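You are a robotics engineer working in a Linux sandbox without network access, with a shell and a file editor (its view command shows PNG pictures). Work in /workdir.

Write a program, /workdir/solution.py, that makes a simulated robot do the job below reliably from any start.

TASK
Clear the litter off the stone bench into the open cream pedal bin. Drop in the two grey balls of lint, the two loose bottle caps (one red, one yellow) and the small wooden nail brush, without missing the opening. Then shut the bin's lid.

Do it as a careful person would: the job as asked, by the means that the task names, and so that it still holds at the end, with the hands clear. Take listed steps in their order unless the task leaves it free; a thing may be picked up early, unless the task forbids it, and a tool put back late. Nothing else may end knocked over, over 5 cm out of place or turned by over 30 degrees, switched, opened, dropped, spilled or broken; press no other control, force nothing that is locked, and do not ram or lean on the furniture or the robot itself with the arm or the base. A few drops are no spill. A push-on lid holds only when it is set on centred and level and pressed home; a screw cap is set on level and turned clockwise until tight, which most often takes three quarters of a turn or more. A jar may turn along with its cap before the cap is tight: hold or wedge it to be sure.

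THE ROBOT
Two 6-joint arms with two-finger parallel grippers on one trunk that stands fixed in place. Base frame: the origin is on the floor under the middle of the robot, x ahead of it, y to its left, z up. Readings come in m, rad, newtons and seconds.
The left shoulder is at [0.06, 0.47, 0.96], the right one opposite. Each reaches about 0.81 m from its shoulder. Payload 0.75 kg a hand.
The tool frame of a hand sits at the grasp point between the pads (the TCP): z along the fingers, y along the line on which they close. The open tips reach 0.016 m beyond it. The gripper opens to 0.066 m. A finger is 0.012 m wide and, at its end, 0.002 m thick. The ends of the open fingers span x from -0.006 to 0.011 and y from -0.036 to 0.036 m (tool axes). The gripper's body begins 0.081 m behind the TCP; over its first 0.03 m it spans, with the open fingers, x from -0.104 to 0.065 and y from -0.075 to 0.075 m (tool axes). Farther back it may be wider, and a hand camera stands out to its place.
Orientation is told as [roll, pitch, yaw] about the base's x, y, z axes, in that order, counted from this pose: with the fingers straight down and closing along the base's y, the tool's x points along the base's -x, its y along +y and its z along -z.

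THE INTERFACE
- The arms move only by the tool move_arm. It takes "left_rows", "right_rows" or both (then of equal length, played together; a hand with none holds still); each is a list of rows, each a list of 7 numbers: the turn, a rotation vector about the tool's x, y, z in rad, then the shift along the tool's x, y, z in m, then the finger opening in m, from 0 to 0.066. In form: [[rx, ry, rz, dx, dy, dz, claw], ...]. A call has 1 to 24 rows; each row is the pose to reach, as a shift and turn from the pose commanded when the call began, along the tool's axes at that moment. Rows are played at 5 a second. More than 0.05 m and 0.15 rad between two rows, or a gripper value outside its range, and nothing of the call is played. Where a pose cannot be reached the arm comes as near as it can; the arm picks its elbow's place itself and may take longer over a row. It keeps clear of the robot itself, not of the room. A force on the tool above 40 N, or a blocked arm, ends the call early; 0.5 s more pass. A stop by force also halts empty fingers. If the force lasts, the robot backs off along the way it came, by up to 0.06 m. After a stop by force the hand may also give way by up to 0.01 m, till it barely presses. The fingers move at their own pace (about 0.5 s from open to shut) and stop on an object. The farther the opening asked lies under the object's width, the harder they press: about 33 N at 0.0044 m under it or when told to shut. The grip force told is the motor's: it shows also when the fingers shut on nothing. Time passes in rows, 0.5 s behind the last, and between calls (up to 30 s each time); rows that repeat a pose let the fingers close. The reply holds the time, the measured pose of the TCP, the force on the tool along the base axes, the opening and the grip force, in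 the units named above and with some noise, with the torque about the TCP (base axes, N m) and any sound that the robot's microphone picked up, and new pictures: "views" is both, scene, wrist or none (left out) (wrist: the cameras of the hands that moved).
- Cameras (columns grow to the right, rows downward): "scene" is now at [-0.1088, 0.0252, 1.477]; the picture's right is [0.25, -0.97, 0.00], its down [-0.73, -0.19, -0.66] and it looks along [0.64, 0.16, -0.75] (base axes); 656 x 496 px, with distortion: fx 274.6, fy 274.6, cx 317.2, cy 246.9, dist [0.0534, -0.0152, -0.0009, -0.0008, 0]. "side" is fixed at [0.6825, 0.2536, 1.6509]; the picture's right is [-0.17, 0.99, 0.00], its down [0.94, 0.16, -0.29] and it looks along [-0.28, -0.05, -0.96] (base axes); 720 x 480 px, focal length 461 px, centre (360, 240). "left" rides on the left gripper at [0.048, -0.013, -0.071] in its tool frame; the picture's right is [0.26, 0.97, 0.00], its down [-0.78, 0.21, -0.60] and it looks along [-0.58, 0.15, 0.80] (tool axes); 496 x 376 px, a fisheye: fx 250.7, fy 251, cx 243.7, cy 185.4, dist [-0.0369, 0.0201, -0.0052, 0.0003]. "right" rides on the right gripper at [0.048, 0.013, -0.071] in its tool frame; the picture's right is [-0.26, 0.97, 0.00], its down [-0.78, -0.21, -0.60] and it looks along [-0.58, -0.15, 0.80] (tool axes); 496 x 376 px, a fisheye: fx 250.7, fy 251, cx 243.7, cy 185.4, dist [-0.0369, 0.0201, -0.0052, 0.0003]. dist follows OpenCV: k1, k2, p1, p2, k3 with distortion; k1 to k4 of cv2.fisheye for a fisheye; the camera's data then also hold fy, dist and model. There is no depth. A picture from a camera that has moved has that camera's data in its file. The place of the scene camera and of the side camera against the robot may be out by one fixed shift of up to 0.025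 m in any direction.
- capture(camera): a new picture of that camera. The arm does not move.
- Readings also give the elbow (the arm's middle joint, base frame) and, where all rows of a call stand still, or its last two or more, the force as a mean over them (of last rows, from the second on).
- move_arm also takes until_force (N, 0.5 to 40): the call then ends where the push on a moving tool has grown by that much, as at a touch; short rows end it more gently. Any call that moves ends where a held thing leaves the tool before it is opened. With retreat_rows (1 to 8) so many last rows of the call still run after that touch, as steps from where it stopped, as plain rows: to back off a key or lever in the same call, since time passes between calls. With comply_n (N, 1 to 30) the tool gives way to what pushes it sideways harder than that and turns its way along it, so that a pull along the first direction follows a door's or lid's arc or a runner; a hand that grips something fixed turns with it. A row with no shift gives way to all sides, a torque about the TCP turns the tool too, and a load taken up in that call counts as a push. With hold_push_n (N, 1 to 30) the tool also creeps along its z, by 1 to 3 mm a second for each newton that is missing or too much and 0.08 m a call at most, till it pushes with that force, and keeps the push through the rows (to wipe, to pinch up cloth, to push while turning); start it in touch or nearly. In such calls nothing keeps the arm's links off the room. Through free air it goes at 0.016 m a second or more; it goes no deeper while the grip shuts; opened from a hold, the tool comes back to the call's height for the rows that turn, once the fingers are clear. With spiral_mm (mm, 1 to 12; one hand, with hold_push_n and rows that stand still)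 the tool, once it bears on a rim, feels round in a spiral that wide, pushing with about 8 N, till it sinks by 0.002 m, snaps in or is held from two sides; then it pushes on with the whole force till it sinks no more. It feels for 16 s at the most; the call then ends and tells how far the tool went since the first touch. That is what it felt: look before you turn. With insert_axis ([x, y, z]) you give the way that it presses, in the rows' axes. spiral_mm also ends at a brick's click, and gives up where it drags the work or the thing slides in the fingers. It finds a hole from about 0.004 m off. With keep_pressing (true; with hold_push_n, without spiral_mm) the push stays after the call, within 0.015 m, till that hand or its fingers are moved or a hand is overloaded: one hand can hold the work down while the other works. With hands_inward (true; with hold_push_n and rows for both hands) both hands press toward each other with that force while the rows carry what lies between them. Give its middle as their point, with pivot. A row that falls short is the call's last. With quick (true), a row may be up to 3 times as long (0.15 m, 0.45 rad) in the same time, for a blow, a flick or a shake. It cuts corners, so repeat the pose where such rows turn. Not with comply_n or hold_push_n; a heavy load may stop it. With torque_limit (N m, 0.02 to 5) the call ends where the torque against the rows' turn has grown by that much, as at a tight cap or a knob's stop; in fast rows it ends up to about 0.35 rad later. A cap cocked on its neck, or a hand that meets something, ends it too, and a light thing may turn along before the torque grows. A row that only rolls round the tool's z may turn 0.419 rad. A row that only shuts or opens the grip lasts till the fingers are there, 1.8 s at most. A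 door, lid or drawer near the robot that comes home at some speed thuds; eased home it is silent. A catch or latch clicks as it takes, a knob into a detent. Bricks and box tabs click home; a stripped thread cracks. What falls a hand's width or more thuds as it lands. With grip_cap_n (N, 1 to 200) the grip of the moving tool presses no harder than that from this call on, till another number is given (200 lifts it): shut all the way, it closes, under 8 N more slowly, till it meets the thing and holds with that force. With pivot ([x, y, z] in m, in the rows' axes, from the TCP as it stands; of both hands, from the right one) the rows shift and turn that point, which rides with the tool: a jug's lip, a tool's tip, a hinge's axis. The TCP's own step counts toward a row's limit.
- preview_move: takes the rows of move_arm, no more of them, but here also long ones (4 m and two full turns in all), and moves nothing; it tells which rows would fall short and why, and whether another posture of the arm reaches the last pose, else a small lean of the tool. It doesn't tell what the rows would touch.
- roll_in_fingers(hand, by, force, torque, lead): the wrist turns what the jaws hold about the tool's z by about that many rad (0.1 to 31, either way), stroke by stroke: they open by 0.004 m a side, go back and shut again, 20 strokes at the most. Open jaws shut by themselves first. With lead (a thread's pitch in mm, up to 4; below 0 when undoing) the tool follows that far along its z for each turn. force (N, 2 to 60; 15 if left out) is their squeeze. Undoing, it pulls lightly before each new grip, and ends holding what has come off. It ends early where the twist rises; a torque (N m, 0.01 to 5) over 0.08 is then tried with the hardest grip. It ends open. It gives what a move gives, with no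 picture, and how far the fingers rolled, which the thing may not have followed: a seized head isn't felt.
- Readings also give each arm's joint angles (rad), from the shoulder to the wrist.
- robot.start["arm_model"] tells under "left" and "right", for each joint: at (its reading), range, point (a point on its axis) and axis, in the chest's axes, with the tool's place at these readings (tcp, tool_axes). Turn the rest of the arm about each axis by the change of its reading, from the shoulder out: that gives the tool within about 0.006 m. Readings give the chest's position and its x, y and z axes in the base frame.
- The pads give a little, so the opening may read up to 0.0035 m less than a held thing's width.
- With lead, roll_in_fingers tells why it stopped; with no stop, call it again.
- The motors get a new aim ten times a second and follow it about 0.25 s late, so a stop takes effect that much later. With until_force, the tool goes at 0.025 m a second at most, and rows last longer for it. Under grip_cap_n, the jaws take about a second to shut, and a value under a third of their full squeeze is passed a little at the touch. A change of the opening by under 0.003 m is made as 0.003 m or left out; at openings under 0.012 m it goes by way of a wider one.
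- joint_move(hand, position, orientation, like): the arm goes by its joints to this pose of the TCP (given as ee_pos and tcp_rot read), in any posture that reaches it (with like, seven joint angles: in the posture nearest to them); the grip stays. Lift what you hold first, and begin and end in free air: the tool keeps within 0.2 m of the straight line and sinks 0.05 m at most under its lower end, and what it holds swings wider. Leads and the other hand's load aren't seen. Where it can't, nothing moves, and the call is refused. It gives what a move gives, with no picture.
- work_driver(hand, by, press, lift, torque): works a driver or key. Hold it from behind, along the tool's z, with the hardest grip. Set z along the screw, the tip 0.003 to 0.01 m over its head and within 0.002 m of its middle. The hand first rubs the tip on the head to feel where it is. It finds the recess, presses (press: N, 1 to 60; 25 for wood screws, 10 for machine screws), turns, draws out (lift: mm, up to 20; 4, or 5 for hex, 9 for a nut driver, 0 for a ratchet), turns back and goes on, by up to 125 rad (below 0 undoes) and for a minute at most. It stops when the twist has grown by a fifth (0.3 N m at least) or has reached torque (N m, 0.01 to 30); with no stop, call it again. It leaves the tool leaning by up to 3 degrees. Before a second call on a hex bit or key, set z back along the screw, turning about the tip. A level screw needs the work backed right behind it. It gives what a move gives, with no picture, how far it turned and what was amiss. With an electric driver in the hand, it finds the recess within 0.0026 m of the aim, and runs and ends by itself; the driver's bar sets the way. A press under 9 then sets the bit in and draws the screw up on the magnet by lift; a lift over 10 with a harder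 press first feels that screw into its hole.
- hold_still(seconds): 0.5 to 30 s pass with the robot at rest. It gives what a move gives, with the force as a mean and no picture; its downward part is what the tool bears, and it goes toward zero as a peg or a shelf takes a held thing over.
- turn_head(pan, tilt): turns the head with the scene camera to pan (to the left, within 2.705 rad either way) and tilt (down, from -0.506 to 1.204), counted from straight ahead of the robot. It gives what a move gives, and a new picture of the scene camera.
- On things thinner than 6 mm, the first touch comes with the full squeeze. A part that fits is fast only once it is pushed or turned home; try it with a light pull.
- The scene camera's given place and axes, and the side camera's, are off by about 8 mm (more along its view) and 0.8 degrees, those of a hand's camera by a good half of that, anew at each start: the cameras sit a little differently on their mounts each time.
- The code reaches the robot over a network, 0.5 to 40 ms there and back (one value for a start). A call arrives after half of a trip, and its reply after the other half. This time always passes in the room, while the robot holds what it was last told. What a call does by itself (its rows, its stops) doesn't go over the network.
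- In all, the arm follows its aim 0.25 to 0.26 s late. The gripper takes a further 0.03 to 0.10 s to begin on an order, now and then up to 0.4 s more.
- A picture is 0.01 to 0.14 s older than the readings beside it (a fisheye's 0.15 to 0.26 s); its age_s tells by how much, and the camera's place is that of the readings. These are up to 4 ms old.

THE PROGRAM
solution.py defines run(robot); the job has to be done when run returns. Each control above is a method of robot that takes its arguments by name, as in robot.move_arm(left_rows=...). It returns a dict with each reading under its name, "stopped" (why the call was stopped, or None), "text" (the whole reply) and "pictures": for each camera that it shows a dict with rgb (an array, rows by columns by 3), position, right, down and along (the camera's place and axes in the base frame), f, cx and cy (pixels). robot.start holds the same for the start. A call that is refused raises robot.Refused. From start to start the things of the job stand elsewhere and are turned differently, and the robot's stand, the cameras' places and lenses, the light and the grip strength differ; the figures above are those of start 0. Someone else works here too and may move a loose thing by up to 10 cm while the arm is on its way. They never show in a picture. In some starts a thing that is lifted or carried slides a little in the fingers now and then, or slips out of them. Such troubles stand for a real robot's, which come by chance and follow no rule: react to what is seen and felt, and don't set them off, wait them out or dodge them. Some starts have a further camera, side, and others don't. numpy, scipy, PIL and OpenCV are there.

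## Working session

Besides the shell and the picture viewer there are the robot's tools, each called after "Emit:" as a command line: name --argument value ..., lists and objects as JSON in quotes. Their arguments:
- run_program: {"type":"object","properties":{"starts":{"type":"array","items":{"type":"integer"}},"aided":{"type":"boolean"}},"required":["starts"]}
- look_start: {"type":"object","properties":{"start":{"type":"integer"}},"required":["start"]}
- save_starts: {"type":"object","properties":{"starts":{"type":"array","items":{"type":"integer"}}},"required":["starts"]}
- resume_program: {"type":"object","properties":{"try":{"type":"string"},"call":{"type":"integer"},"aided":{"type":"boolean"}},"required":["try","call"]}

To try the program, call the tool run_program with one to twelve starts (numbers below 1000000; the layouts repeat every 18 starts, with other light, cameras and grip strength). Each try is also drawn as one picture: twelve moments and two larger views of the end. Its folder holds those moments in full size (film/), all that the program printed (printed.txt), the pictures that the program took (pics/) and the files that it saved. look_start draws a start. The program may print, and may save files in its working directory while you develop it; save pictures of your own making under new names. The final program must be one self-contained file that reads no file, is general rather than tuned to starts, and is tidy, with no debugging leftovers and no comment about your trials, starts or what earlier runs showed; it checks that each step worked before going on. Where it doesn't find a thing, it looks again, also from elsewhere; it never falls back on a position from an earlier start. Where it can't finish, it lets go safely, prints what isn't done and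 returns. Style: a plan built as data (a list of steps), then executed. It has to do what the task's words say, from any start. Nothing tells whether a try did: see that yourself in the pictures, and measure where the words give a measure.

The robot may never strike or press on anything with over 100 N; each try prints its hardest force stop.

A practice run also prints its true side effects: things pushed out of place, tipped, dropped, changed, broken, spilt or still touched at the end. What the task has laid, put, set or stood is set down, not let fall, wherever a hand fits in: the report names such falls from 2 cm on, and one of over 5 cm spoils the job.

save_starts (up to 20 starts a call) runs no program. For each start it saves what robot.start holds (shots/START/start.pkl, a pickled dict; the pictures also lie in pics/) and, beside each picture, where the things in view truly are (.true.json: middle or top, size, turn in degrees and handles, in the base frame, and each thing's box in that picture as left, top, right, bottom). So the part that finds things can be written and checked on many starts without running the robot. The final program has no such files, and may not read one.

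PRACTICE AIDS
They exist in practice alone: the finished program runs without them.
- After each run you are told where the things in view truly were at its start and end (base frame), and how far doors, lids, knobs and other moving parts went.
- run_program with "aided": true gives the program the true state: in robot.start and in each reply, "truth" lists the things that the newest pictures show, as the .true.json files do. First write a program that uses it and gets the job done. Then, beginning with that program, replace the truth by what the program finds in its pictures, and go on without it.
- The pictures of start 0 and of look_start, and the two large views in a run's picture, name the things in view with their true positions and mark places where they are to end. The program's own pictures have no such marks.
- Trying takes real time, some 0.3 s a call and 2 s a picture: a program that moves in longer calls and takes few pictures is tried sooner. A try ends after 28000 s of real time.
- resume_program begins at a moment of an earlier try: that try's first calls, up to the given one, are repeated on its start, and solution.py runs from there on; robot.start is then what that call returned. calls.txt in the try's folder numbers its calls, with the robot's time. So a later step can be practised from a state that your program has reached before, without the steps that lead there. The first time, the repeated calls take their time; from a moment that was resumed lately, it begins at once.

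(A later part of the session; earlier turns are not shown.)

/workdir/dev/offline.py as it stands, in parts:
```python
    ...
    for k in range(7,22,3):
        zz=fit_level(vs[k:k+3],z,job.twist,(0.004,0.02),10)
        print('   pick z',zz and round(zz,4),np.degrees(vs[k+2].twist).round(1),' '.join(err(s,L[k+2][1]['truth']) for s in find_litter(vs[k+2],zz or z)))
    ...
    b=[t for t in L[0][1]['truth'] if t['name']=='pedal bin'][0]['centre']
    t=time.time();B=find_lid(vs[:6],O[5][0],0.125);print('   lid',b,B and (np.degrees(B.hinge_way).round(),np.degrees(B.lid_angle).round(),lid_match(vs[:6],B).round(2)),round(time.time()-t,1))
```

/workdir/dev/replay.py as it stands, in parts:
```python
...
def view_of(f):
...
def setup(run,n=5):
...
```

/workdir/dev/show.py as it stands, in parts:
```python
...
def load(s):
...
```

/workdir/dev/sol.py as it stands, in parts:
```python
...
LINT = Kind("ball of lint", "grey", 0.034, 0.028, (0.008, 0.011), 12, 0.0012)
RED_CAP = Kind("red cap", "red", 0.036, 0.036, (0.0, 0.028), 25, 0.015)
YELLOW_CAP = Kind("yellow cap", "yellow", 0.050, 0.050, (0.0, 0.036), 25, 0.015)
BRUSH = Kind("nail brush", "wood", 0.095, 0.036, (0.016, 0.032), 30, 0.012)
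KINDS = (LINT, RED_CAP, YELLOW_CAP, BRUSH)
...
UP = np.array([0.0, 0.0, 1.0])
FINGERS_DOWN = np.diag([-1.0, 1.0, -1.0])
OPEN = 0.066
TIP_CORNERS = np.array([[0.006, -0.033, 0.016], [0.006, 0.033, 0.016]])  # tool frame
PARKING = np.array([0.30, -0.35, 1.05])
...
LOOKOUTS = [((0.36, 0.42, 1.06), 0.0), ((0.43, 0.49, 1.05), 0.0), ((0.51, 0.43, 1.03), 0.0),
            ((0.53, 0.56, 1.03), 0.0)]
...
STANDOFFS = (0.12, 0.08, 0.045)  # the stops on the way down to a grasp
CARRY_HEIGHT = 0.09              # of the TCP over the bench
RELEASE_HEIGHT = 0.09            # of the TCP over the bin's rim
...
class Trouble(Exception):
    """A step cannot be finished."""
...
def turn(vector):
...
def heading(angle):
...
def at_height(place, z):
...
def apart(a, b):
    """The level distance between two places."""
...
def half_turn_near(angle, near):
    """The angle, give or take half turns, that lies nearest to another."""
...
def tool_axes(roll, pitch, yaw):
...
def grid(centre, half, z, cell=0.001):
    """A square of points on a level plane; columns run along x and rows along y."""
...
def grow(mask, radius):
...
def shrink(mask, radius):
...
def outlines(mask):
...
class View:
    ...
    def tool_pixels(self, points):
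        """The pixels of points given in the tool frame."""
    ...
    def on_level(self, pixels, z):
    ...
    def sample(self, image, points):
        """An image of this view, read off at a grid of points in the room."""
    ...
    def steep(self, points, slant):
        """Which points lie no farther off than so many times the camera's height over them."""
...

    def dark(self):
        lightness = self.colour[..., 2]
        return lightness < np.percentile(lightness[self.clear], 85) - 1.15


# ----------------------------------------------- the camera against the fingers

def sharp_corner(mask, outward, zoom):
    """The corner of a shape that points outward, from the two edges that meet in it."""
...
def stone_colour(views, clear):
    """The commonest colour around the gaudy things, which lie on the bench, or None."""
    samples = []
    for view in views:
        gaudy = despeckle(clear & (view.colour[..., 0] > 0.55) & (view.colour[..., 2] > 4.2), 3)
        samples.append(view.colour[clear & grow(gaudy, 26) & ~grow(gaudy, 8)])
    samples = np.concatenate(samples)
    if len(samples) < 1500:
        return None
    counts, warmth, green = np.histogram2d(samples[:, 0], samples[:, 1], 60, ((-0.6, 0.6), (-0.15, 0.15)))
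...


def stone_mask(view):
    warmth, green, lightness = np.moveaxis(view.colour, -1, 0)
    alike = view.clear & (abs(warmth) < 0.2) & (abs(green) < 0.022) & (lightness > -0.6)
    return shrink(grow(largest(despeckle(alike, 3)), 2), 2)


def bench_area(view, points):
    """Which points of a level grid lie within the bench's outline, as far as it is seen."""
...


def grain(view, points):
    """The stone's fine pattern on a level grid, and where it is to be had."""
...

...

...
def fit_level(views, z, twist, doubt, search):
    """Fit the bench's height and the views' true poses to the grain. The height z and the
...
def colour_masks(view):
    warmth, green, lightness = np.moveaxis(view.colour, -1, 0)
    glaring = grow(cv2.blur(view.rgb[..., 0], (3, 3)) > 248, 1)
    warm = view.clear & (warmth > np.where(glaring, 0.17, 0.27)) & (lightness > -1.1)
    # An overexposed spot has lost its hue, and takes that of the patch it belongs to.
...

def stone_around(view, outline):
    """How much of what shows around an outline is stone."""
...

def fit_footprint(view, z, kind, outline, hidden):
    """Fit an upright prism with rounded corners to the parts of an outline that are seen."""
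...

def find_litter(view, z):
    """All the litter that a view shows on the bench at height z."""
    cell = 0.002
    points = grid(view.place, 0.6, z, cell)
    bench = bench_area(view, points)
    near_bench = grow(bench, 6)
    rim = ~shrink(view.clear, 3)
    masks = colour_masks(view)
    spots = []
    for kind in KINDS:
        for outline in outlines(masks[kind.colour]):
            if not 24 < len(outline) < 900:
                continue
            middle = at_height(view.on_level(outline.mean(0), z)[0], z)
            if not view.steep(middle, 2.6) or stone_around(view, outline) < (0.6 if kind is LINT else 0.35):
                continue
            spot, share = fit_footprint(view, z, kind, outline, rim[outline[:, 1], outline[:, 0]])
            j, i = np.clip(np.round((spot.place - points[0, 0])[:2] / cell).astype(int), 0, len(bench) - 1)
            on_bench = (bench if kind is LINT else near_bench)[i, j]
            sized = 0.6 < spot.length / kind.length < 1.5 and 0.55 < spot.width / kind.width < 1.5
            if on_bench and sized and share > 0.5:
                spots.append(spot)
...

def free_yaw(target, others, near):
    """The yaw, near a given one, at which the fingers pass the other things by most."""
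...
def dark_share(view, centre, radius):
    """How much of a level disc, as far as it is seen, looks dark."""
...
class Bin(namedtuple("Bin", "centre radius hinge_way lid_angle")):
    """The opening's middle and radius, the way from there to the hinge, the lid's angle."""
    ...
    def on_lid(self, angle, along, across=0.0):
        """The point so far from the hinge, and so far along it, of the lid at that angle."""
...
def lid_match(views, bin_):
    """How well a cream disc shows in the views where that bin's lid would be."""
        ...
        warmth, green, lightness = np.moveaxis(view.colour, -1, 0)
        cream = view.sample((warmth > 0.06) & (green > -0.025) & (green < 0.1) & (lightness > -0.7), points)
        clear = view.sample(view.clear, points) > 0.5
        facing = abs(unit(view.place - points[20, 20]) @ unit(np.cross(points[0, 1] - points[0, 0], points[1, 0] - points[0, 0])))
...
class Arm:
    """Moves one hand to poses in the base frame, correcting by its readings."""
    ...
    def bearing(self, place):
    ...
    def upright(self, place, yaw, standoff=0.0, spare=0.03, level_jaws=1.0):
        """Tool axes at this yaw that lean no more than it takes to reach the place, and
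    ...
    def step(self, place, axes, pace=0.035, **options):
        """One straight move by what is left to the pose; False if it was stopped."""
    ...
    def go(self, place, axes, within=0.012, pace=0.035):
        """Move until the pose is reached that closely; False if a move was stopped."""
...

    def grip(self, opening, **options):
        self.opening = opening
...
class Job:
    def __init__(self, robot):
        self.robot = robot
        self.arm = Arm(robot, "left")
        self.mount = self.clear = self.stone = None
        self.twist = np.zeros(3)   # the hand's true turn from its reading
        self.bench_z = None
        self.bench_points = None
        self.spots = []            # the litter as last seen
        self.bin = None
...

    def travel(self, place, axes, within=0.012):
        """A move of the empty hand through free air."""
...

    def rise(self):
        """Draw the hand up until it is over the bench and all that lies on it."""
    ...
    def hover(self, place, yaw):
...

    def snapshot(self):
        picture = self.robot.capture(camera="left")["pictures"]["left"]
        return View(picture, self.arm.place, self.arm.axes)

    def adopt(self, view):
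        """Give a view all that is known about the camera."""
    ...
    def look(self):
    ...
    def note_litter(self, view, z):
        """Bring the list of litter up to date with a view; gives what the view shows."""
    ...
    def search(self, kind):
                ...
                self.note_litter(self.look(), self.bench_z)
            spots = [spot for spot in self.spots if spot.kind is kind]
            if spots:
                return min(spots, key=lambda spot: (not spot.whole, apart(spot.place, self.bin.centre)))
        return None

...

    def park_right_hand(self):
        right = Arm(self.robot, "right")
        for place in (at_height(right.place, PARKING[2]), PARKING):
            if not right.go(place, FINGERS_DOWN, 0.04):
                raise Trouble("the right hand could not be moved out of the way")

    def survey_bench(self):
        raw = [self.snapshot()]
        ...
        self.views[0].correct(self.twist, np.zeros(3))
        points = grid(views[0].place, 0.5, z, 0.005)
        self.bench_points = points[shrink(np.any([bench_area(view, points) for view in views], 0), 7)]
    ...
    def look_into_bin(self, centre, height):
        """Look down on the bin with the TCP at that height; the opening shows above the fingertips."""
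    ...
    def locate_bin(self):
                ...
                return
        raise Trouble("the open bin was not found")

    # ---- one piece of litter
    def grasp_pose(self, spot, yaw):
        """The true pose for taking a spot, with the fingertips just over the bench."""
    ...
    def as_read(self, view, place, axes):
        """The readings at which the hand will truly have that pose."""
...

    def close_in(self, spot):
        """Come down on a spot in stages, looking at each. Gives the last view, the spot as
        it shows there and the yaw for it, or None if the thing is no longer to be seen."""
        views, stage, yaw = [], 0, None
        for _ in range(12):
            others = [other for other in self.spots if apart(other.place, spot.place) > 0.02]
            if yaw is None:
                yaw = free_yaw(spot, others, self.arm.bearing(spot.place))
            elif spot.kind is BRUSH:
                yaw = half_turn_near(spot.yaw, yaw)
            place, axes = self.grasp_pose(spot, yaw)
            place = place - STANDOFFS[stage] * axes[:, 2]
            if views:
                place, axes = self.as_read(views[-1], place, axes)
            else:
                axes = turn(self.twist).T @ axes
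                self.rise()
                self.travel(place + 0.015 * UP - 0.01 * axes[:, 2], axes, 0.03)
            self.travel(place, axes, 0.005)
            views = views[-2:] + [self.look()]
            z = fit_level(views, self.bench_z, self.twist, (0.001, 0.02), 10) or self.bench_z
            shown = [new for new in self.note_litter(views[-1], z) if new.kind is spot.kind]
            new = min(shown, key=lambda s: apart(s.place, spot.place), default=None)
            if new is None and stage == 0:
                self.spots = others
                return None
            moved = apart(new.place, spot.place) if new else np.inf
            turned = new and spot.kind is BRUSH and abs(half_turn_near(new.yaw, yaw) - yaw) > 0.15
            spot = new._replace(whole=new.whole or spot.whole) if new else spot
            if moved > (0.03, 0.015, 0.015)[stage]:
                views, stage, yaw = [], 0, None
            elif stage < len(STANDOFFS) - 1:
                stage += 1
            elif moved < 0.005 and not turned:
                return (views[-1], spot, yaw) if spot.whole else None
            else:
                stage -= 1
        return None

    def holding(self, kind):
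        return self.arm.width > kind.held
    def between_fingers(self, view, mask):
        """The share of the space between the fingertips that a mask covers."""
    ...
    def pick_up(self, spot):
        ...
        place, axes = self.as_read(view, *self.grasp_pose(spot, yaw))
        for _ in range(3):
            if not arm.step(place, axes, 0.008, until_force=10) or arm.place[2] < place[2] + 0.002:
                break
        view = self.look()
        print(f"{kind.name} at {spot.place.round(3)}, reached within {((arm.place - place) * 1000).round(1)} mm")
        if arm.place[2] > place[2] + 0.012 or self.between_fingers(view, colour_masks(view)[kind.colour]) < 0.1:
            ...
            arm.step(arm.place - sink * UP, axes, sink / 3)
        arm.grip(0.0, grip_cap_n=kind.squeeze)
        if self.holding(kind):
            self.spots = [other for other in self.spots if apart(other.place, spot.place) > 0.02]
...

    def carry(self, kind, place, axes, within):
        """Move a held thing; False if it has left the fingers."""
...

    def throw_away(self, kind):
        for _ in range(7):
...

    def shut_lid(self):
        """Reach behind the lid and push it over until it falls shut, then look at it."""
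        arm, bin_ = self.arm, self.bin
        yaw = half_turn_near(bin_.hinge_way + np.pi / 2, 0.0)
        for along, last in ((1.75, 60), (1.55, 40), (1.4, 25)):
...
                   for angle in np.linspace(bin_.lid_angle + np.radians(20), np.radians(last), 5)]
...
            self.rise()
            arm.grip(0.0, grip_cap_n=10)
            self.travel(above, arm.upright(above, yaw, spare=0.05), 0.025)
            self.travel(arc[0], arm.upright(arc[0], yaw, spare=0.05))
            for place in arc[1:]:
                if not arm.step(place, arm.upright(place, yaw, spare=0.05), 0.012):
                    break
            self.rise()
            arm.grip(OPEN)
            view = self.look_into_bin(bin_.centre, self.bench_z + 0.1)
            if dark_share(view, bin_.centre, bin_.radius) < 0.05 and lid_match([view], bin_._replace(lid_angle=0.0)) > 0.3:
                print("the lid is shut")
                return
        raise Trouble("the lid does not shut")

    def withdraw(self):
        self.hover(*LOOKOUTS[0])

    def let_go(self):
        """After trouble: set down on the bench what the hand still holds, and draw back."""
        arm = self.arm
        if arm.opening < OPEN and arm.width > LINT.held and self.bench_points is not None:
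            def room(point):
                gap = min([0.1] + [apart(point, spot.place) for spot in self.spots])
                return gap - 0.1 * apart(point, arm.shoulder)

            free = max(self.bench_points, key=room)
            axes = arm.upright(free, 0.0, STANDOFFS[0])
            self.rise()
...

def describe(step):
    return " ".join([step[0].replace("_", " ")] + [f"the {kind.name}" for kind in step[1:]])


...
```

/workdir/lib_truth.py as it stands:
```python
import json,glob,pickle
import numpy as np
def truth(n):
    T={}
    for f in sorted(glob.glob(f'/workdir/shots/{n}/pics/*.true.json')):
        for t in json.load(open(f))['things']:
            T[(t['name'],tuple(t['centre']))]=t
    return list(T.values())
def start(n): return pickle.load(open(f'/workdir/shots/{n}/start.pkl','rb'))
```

View /workdir/o.png

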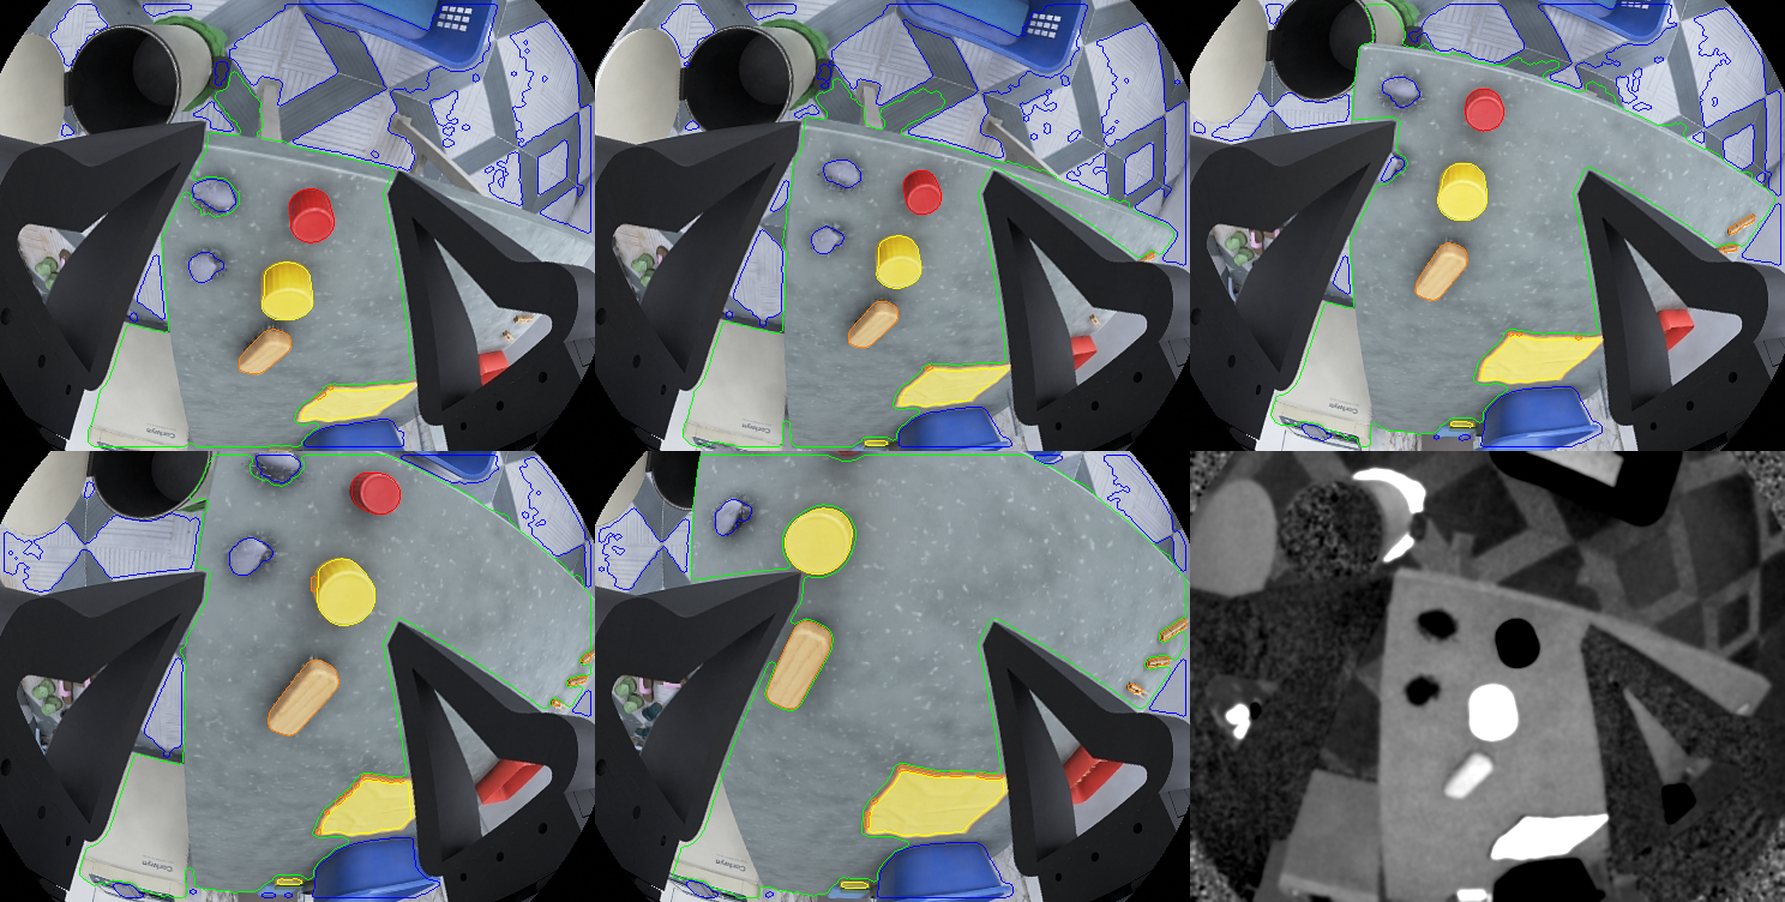

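```bash
cd /workdir && python3 - <<'EOF'
p='dev/sol.py'; s=open(p).read()
def rep(a,b,n=1):
    global s
    assert s.count(a)==n,(a,s.count(a))
    s=s.replace(a,b)
def cut(a,b,new=''):
    global s
    i=s.index(a); j=s.index(b,i)
    s=s[:i]+new+s[j:]

cut("    def dark(self):","\n\n# ----------------------------------------------- the camera",'''    def dark(self):
        return self.colour[..., 2] < -0.8

    def glaring(self):
        return grow(cv2.blur(self.rgb[..., 0], (3, 3)) > 248, 1)
''')
rep("    glaring = grow(cv2.blur(view.rgb[..., 0], (3, 3)) > 248, 1)\n    warm","    glaring = view.glaring()\n    warm")
rep("(abs(warmth) < 0.2) & (abs(green)","(abs(warmth) < 0.15) & (abs(green)")
cut("def bench_area(","def grain(")
cut("def stone_around(","def fit_footprint",'''def stone_around(view, outline, others):
    """The share of stone in a ring around an outline, and how much of that ring is seen."""
    shape = cv2.fillPoly(np.zeros(view.stone.shape, np.uint8), [outline], 1)
    gap = 3 + len(outline) // 50
    ring = grow(shape, gap + 4) & ~grow(shape, gap)
    seen = ring & view.clear & ~others
    return view.stone[seen].sum() / max(seen.sum(), 1), seen.sum() / ring.sum()


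''')
cut("def find_litter(","def free_yaw",'''def find_litter(view, z):
    """All the litter that a view shows on the bench at height z."""
    rim = ~shrink(view.clear, 3)
    masks = colour_masks(view)
    spots = []
    for kind in KINDS:
        others = grow(np.any([masks[other.colour] for other in KINDS if other not in (kind, LINT)], 0), 3)
        for outline in outlines(masks[kind.colour]):
            middle = at_height(view.on_level(outline.mean(0), z)[0], z)
            if not 24 < len(outline) < 900 or not view.steep(middle, 2.6):
                continue
            stone, ring_seen = stone_around(view, outline, others)
            if stone < (0.7 if kind is LINT else 0.35) or ring_seen < 0.4:
                continue
            spot, edge_seen = fit_footprint(view, z, kind, outline, rim[outline[:, 1], outline[:, 0]])
            if 0.6 < spot.length / kind.length < 1.5 and 0.55 < spot.width / kind.width < 1.5 and edge_seen > 0.5:
                spots.append(spot._replace(whole=spot.whole and ring_seen > 0.7))
    return spots


''')
rep("""        cream = view.sample((warmth > 0.06) & (green > -0.025) & (green < 0.1) & (lightness > -0.7), points)
""","""        cream = (warmth > 0.06) & (green > -0.025) & (green < 0.1) & (lightness > -0.7)
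        cream = view.sample(cream | view.glaring(), points)
""")
rep("""    def grip(self, opening, **options):""","""    def settle(self):
        \"\"\"Let the arm come to rest, so that a picture agrees with the readings.\"\"\"
        self.reply = self.robot.hold_still(seconds=0.7)

    def lower(self, place, axes):
        \"\"\"Go gently down to a pose, or until something is in the way.\"\"\"
        for _ in range(5):
            before = self.place[2]
            self.step(place, axes, 0.008, until_force=12)
            if self.place[2] < place[2] + 0.002 or before - self.place[2] < 0.003:
                break

    def grip(self, opening, **options):""")
rep("""        self.bench_points = None
""","""        self.brink = None          # the last place over the bench on the way to the bin
        self.pick = None           # the pose in which the held thing was taken
""")
rep("""        self.arm = Arm(robot, "left")
""","""        self.arm, self.right = Arm(robot, "left"), Arm(robot, "right")
""")
rep("""    def snapshot(self):
""","""    def snapshot(self):
        self.arm.settle()
""")
rep("""            spots = [spot for spot in self.spots if spot.kind is kind]
            if spots:
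                return min(spots, key=lambda spot: (not spot.whole, apart(spot.place, self.bin.centre)))
""","""            spots = [spot for spot in self.spots if spot.kind is kind and spot.whole]
            if spots:
                return min(spots, key=lambda spot: apart(spot.place, self.bin.centre))
""")
cut("    def travel(self","    def rise(self",'''    def travel(self, place, axes, within=0.012, arm=None):
        """A move of an empty hand through free air."""
        arm = arm or self.arm
        if axes is None:
            raise Trouble("a place is out of reach")
        if not (arm.go(place, axes, within) or arm.go(place, axes, within, pace=0.015)):
            raise Trouble(f"the arm was stopped: {arm.reply['stopped']}")

''')
cut("    def park_right_hand","    def survey_bench",'''    def park_right_hand(self):
        self.travel(at_height(self.right.place, PARKING[2] - 0.05), self.right.axes, 0.05, self.right)
        self.travel(PARKING, FINGERS_DOWN, 0.04, self.right)

''')
cut("        points = grid(views[0].place, 0.5, z, 0.005)","        for view in views:\n            self.note_litter")
cut("    def close_in(","    def holding(",'''    def close_in(self, spot):
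        """Come down on a spot in stages, looking at each. Gives the last view, the spot as
        it shows there and the yaw for it, or None if the thing is no longer to be seen."""
        views, stage, yaw = [], 0, None
        for _ in range(14):
            others = [other for other in self.spots if apart(other.place, spot.place) > 0.02]
            if yaw is None:
                yaw = free_yaw(spot, others, self.arm.bearing(spot.place))
            elif spot.kind is BRUSH:
                yaw = half_turn_near(spot.yaw, yaw)
            place, axes = self.grasp_pose(spot, yaw)
            place = place - STANDOFFS[stage] * axes[:, 2]
            if views:
                place, axes = self.as_read(views[-1], place, axes)
            else:
                axes = turn(self.twist).T @ axes
                self.rise()
                self.travel(place + 0.015 * UP - 0.01 * axes[:, 2], axes, 0.03)
            self.travel(place, axes, 0.005)
            views = views[-2:] + [self.look()]
            z = fit_level(views, self.bench_z, self.twist, (0.002, 0.02), 10) or self.bench_z
            shown = [new for new in self.note_litter(views[-1], z) if new.kind is spot.kind]
            new = min(shown, key=lambda s: apart(s.place, spot.place), default=None)
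            moved = apart(new.place, spot.place) if new else np.inf
            if stage == 0 and (new is None or moved < 0.015 and not new.whole):
                self.spots = others
                return None
            turned = new and spot.kind is BRUSH and abs(half_turn_near(new.yaw, yaw) - yaw) > 0.15
            spot = new or spot
            if moved > (0.03, 0.015, 0.015)[stage]:
                views, stage, yaw = [], 0, None
            elif stage < len(STANDOFFS) - 1:
                stage += 1
            elif moved < 0.005 and not turned:
                return views[-1], spot, yaw
            else:
                stage -= 1
        return None

''')
cut("        for _ in range(3):\n            if not arm.step(place, axes, 0.008, until_force=10)","        view = self.look()\n        print(f\"{kind.name} at","        arm.lower(place, axes)\n")
rep("""        arm.grip(0.0, grip_cap_n=kind.squeeze)
""","""        self.pick = arm.place, axes
        arm.grip(0.0, grip_cap_n=kind.squeeze)
""")
cut("    def carry(self","    def throw_away",'''    def carry(self, kind, place, axes, within, pace=0.025):
        """Move a held thing; False if it has left the fingers."""
        for _ in range(3):
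            arrived = self.arm.go(place, axes, within, pace)
            if not arrived:
                self.arm.grip(0.0)
            if not self.holding(kind):
                return False
            if arrived:
                return True
        raise Trouble(f"the arm was stopped while it carried the {kind.name}")

    def opening_below(self, kind):
        """Whether the bin's opening shows, past the fingers and what they hold, where it was."""
        view = self.look()
        (u0, v0), (u1, v1) = view.tool_pixels(TIP_CORNERS)
        v, u = np.indices(view.clear.shape)
        beyond_tips = v < v0 + (u - u0) * (v1 - v0) / (u1 - u0) - 5
        view.clear = view.clear & beyond_tips & ~grow(colour_masks(view)[kind.colour], 8)
        return not dark_share(view, self.bin.centre, self.bin.radius) < 0.55

    def put_back(self):
        """Set the held thing down where it was taken."""
        place, axes = self.pick
        self.rise()
        self.travel(at_height(place, self.bench_z + CARRY_HEIGHT), axes)
        self.arm.lower(place, axes)
        self.arm.grip(OPEN)
        self.rise()

    def drop_in_bin(self, kind):
        """Carry the held thing over the opening and let it go; False if it is not in the bin."""
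        arm, height = self.arm, self.bench_z + CARRY_HEIGHT
        # The jaws point at the lid, so that the hand's long side passes along it.
        axes = tool_axes(0.0, 0.0, half_turn_near(self.bin.hinge_way + np.pi / 2, 0.0))
        aim = self.bin.centre - 0.01 * heading(self.bin.hinge_way)
        held = self.carry(kind, at_height(self.brink, height), axes, 0.04)
        for place in (at_height(aim, height), aim + RELEASE_HEIGHT * UP):
            held = held and self.carry(kind, place, axes, 0.025, pace=0.045)
            if held and not self.opening_below(kind):
                print("the bin is not where it was")
                self.put_back()
                self.views = []
                self.locate_bin()
                return False
        over_opening = apart(arm.place, self.bin.centre) < 0.6 * self.bin.radius
        if not held:
            print(f"the {kind.name} slipped out at {arm.place.round(3)}")
        arm.grip(OPEN)
        for _ in range(3 if held else 0):
            view = self.look()
            if self.between_fingers(view, colour_masks(view)[kind.colour]) < 0.15:
                break
            arm.grip(0.02)
            arm.grip(OPEN)
        self.rise()
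        return over_opening

''')
rep("""                return
        raise Trouble("the open bin was not found")""","""                litter = [spot.place for spot in self.spots if spot.whole] or [self.arm.place]
                self.brink = min(litter, key=lambda place: apart(place, centre))
                return
        raise Trouble("the open bin was not found")""")
cut("    def shut_lid(","\n\ndef describe",'''    def shut_lid(self):
        """Reach behind the lid and push it over until it falls shut, then look at it."""
        bin_ = self.bin
        yaw = half_turn_near(bin_.hinge_way + np.pi / 2, 0.0)
        for along, last in ((1.75, 55), (1.55, 40), (1.4, 25)):
            arc = [bin_.on_lid(angle, along * bin_.lid_radius)
                   for angle in np.linspace(bin_.lid_angle + np.radians(20), np.radians(last), 5)]
            above = at_height(arc[0], bin_.centre[2] + 2 * bin_.lid_radius + 0.12)
            arm = min(self.arm, self.right, key=lambda hand: apart(hand.shoulder, above))
            self.withdraw()
            arm.grip(0.0, grip_cap_n=10)
            for place in (above, arc[0]):
                self.travel(place, arm.upright(place, yaw, spare=0.05), 0.02, arm)
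            for place in arc[1:]:
                if not arm.step(place, arm.upright(place, yaw, spare=0.05), 0.012):
                    break
            self.travel(at_height(arm.place, above[2]), arm.axes, 0.05, arm)
            arm.grip(OPEN)
            self.park_right_hand()
            view = self.look_into_bin(bin_.centre, self.bench_z + 0.1)
            if dark_share(view, bin_.centre, bin_.radius) < 0.05 and lid_match([view], bin_._replace(lid_angle=0.0)) > 0.3:
                print("the lid is shut")
                return
        raise Trouble("the lid does not shut")

    def withdraw(self):
        self.hover(*LOOKOUTS[0])

    def let_go(self):
        """After trouble: set down what the hand still holds, and draw back."""
        if self.pick and self.arm.opening < OPEN and self.holding(LINT):
            self.put_back()
        self.arm.grip(OPEN)
        self.rise()
        self.park_right_hand()
''')
open(p,'w').write(s)
EOF
cat > dev/tail.py <<'EOF'


_run = run


class _Spy:
    def __init__(self, robot):
        self._robot, self.start, self.Refused = robot, robot.start, robot.Refused
        self.f = open("log.txt", "w")

    def __getattr__(self, name):
        def call(**kw):
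            r = getattr(self._robot, name)(**kw)
            if name == "capture":
                line = "   capture"
            else:
                s = "right" if "right_rows" in kw else "left"
                rows = kw.get(s + "_rows")
                extra = {k: v for k, v in kw.items() if not k.endswith("rows")}
                move = "" if not rows else f"n={len(rows)} d={(np.array(rows[-1][3:6]) * 1000).round().tolist()} c={rows[-1][6]:.3f}"
                line = (f"{r['clock']:.1f} {name[:4]} {s[0]} {move} {extra} p={r[s + '_ee_pos']} rot={r[s + '_tcp_rot']} F={r[s + '_contact_force']} "
                        f"w={r[s + '_width']} g={r[s + '_finger_force']} stop={r['stopped']}")
                sound = [x for x in r["text"].splitlines() if "sound" in x.lower() or "slid" in x.lower()]
                line += " " + " ".join(sound)
            self.f.write(line + "\n")
            self.f.flush()
            return r
        return call


def run(robot):
    import builtins
    spy = _Spy(robot)

    def both(*a):
        builtins.print(*a)
        spy.f.write("## " + " ".join(map(str, a)) + "\n")
        spy.f.flush()
    globals()["print"] = both
    _run(spy)
EOF
cat > dev/t13.py <<'EOF'
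from replay import *
import pickle
L=pickle.load(open('runs/003_start13/log.pkl','rb'))
job,vs,F=setup('007')
job.bin=Bin(np.array([0.45,0.18,0.545]),0.113,0,0)
def share(view,kind,c):
    (u0, v0), (u1, v1) = view.tool_pixels(TIP_CORNERS)
    v, u = np.indices(view.clear.shape)
    beyond_tips = v < v0 + (u - u0) * (v1 - v0) / (u1 - u0) - 5
    view.clear = job.clear & beyond_tips & ~grow(colour_masks(view)[kind.colour], 8)
    return round(float(dark_share(view, c, 0.113)),2)
job.twist=np.radians([3.8,1.6,0])
for n,k in (('037',LINT),('107',LINT),('130',RED_CAP),('169',YELLOW_CAP),('376',BRUSH),('378',BRUSH)):
    f=[f for f in F if n in f[-14:]][0]
    print(n,[share(job.adopt(view_of(f)),k,job.bin.centre+d) for d in ([0,0,0],[.02,0,0],[0,.02,0],[0,-.02,0],[.08,0,0],[-.08,0,0],[0,.08,0],[0,-.08,0])])
n=0
for f in F:
    v=job.adopt(view_of(f))
    if v.tcp[1]<0.3 or v.tcp[2]<0.89: continue
    for s in find_litter(v,0.85):
        T={'grey':[(.448,.421),(.53,.417)],'red':[(.45,.5)],'yellow':[(.54,.5)],'wood':[(.662,.497)]}[s.kind.colour]
        n+=1
        if min(apart(s.place,t) for t in T)>0.025: print(v.name,s)
print(n)
EOF
python3 dev/t13.py; sed -i 's/(0.004,0.02),10/(0.002,0.02),10/; s/O\[5\]\[0\],0.125/O[5][0],0.113/' dev/offline.py; python3 dev/offline.py | grep -E "bin|lid|grey\[ *-?[0-9]{2}"; cat dev/sol.py dev/tail.py > solution.py
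```

```text
037 [0.99, 1.0, 0.99, 1.0, 1.0, 0.98, 0.73, 0.84]
107 [1.0, 0.99, 0.98, 0.99, 0.98, 0.99, nan, 0.77]
130 [0.96, 0.91, 0.94, 0.93, 0.83, 0.89, 0.63, 0.69]
169 [0.97, 0.91, 0.94, 0.94, 0.73, 0.87, 0.61, 0.7]
376 [0.96, 0.85, 0.98, 0.9, 0.62, nan, nan, 0.6]
378 [0.97, 0.91, 1.0, 0.91, 0.77, 1.0, nan, 0.59]
117 Spot(kind=Kind(name='nail brush', colour='wood', length=0.095, width=0.036, layer=(0.016, 0.032), squeeze=30, held=0.012), place=array([0.8143, 0.6466, 0.85  ]), yaw=np.float64(-0.6435851745063942), length=np.float64(0.09867539199466097), width=np.float64(0.021171673860373618), whole=np.False_)
127
   bin [([0.397, 0.122], 0.114), ([0.398, 0.127], 0.113), None, None, ([0.396, 0.118], 0.114), ([0.399, 0.119], 0.114), ([0.396, 0.125], 0.114)] 0.4
   lid [0.4, 0.13, 0.372] (np.float64(270.0), np.float64(106.0), np.float64(0.36)) 0.8
   bin [([0.449, 0.176], 0.114), ([0.45, 0.174], 0.113), ([0.447, 0.172], 0.115), ([0.455, 0.175], 0.11), ([0.451, 0.169], 0.116), ([0.452, 0.174], 0.115), ([0.449, 0.179], 0.116)] 0.2
   lid [0.45, 0.18, 0.372] (np.float64(270.0), np.float64(98.0), np.float64(0.38)) 0.7
   bin [([0.441, 0.167], 0.114), ([0.445, 0.168], 0.114), ([0.441, 0.163], 0.113), ([0.443, 0.166], 0.112), ([0.444, 0.161], 0.114), ([0.445, 0.165], 0.113), ([0.447, 0.174], 0.115)] 0.3
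   lid [0.45, 0.18, 0.372] (np.float64(270.0), np.float64(106.0), np.float64(0.45)) 0.7
   bin [([0.45, 0.156], 0.116), ([0.453, 0.173], 0.113), ([0.455, 0.171], 0.114), ([0.455, 0.171], 0.115), ([0.443, 0.163], 0.114), ([0.442, 0.165], 0.113), ([0.445, 0.171], 0.114)] 0.2
   lid [0.45, 0.18, 0.372] (np.float64(276.0), np.float64(110.0), np.float64(0.43)) 0.7
   bin [([0.402, 0.124], 0.112), ([0.401, 0.13], 0.113), None, None, ([0.4, 0.118], 0.113), ([0.401, 0.119], 0.114), ([0.4, 0.123], 0.115)] 0.3
   lid [0.4, 0.13, 0.372] (np.float64(270.0), np.float64(98.0), np.float64(0.37)) 0.7
   bin [([0.449, 0.174], 0.113), ([0.449, 0.169], 0.114), ([0.445, 0.164], 0.115), ([0.447, 0.169], 0.113), ([0.45, 0.171], 0.114), ([0.451, 0.173], 0.113), ([0.448, 0.179], 0.114)] 0.3
   lid [0.45, 0.18, 0.372] (np.float64(270.0), np.float64(98.0), np.float64(0.38)) 0.7
```

Emit:
run_program --starts '[100,101]'

```text
start 100: the program crashed; ended at 238 s after 209 calls; force stops 0; side effects: none; picture: runs/008_start100/film.png
truly, at the start (base frame, m): ball of lint middle [0.448, 0.421, 0.858]; pedal bin middle [0.45, 0.18, 0.372], turned 180.0 degrees; ball of lint middle [0.53, 0.417, 0.859]; lid middle [0.45, 0.5, 0.864], turned -90.0 degrees; lid middle [0.54, 0.5, 0.868], turned -90.0 degrees; nail brush middle [0.662, 0.497, 0.867], turned -17.0 degrees; pedal bin lid middle [0.45, 0.032, 0.674], turned to 94.0 degrees (shut 0.0, open 94.0)
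truly, at the end (base frame, m): ball of lint middle [0.526, 0.225, 0.232]; pedal bin middle [0.45, 0.18, 0.372], turned 180.0 degrees; ball of lint middle [0.413, 0.265, 0.236]; lid middle [0.435, 0.187, 0.238], turned -82.0 degrees; lid middle [0.432, 0.191, 0.242], turned -80.0 degrees; nail brush middle [0.418, 0.178, 0.277], turned 26.0 degrees; pedal bin lid middle [0.45, 0.096, 0.669], turned to 64.5 degrees (shut 0.0, open 94.0)
truly, parts that move: pedal bin lid turns from 0 (shut) to 94 (open) degrees: 94 at the start, 64.5 to 94 on the way, 64.5 at the end; pedal turns from 0 (shut) to 6 (open) degrees: -0 at the start, -0 to -0 on the way, -0 at the end
bench at height 0.847 with: ball of lint, red cap, nail brush, ball of lint, yellow cap
bin's rim at [0.435 0.172 0.576], radius 0.109, hinge towards 279 degrees, lid at 102
ball of lint at [0.451 0.417 0.848], reached within [-0.5 -0.2  0.8] mm
the ball of lint is in the bin
ball of lint at [0.534 0.416 0.848], reached within [ 0.9 -0.4 -0.8] mm
the ball of lint is in the bin
red cap at [0.453 0.5   0.848], reached within [ 0.3  0.9 -0.3] mm
the red cap is in the bin
yellow cap at [0.542 0.501 0.848], reached within [-0.4  0.2 -1.6] mm
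the yellow cap is in the bin
nail brush at [0.666 0.499 0.849], reached within [-6.4  1.4 24.3] mm
the nail brush is not between the fingers
nail brush at [0.665 0.499 0.849], reached within [ 0.1  1.3 -0.6] mm
the nail brush is in the bin
Traceback (most recent call last):
  File "solution.py", line 1030, in run
    _run(spy)
    ~~~~^^^^^
  File "solution.py", line 980, in run
    getattr(job, step[0])(*step[1:])
    ~~~~~~~~~~~~~~~~~~~~~^^^^^^^^^^^
  File "solution.py", line 948, in shut_lid
    if not arm.step(place, arm.upright(place, yaw, spare=0.05), 0.012):
           ~~~~~~~~^^^^^^^^^^^^^^^^^^^^^^^^^^^^^^^^^^^^^^^^^^^^^^^^^^^
  File "solution.py", line 571, in step
    twist = Rotation.from_matrix(self.axes.T @ axes).as_rotvec()
                                 ~~~~~~~~~~~~^~~~~~
ValueError: matmul: Input operand 1 does not have enough dimensions (has 0, gufunc core with signature (n?,k),(k,m?)->(n?,m?) requires 1)

start 101: the program ran to its end; ended at 262 s after 209 calls; force stops 0; side effects: none; picture: runs/008_start101/film.png
truly, at the start (base frame, m): ball of lint middle [0.398, 0.371, 0.858]; pedal bin middle [0.4, 0.13, 0.372], turned 180.0 degrees; ball of lint middle [0.48, 0.367, 0.859]; lid middle [0.4, 0.45, 0.864], turned -90.0 degrees; lid middle [0.49, 0.45, 0.868], turned -90.0 degrees; nail brush middle [0.613, 0.536, 0.867], turned 76.0 degrees; pedal bin lid middle [0.4, -0.018, 0.674], turned to 94.0 degrees (shut 0.0, open 94.0)
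truly, at the end (base frame, m): ball of lint middle [0.325, 0.071, 0.234]; pedal bin middle [0.4, 0.13, 0.372], turned 180.0 degrees; ball of lint middle [0.433, 0.045, 0.233]; lid middle [0.394, 0.106, 0.238], turned -89.0 degrees; lid middle [0.395, 0.102, 0.242], turned -89.0 degrees; nail brush middle [0.393, 0.214, 0.242], turned 4.0 degrees; pedal bin lid middle [0.4, 0.131, 0.563], turned to -0.0 degrees (shut 0.0, open 94.0)
truly, parts that move: pedal bin lid turns from 0 (shut) to 94 (open) degrees: 94 at the start, -0 to 94 on the way, -0 at the end; pedal turns from 0 (shut) to 6 (open) degrees: -0 at the start, -0 to -0 on the way, -0 at the end
bench at height 0.850 with: ball of lint, red cap, ball of lint, yellow cap, nail brush
bin's rim at [0.4   0.115 0.566], radius 0.110, hinge towards 273 degrees, lid at 102
ball of lint at [0.401 0.368 0.851], reached within [ 0.6 -1.2 -0.5] mm
the ball of lint is in the bin
ball of lint at [0.482 0.365 0.851], reached within [ 0.6 -1.  -1.4] mm
the ball of lint is in the bin
red cap at [0.401 0.45  0.851], reached within [1.8 0.7 0.6] mm
the red cap is in the bin
yellow cap at [0.491 0.449 0.851], reached within [1.5 0.2 0.5] mm
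the yellow cap is in the bin
nail brush at [0.615 0.537 0.851], reached within [-0.1 -1.2 -1.2] mm
the nail brush is in the bin
the lid is shut
all done
```

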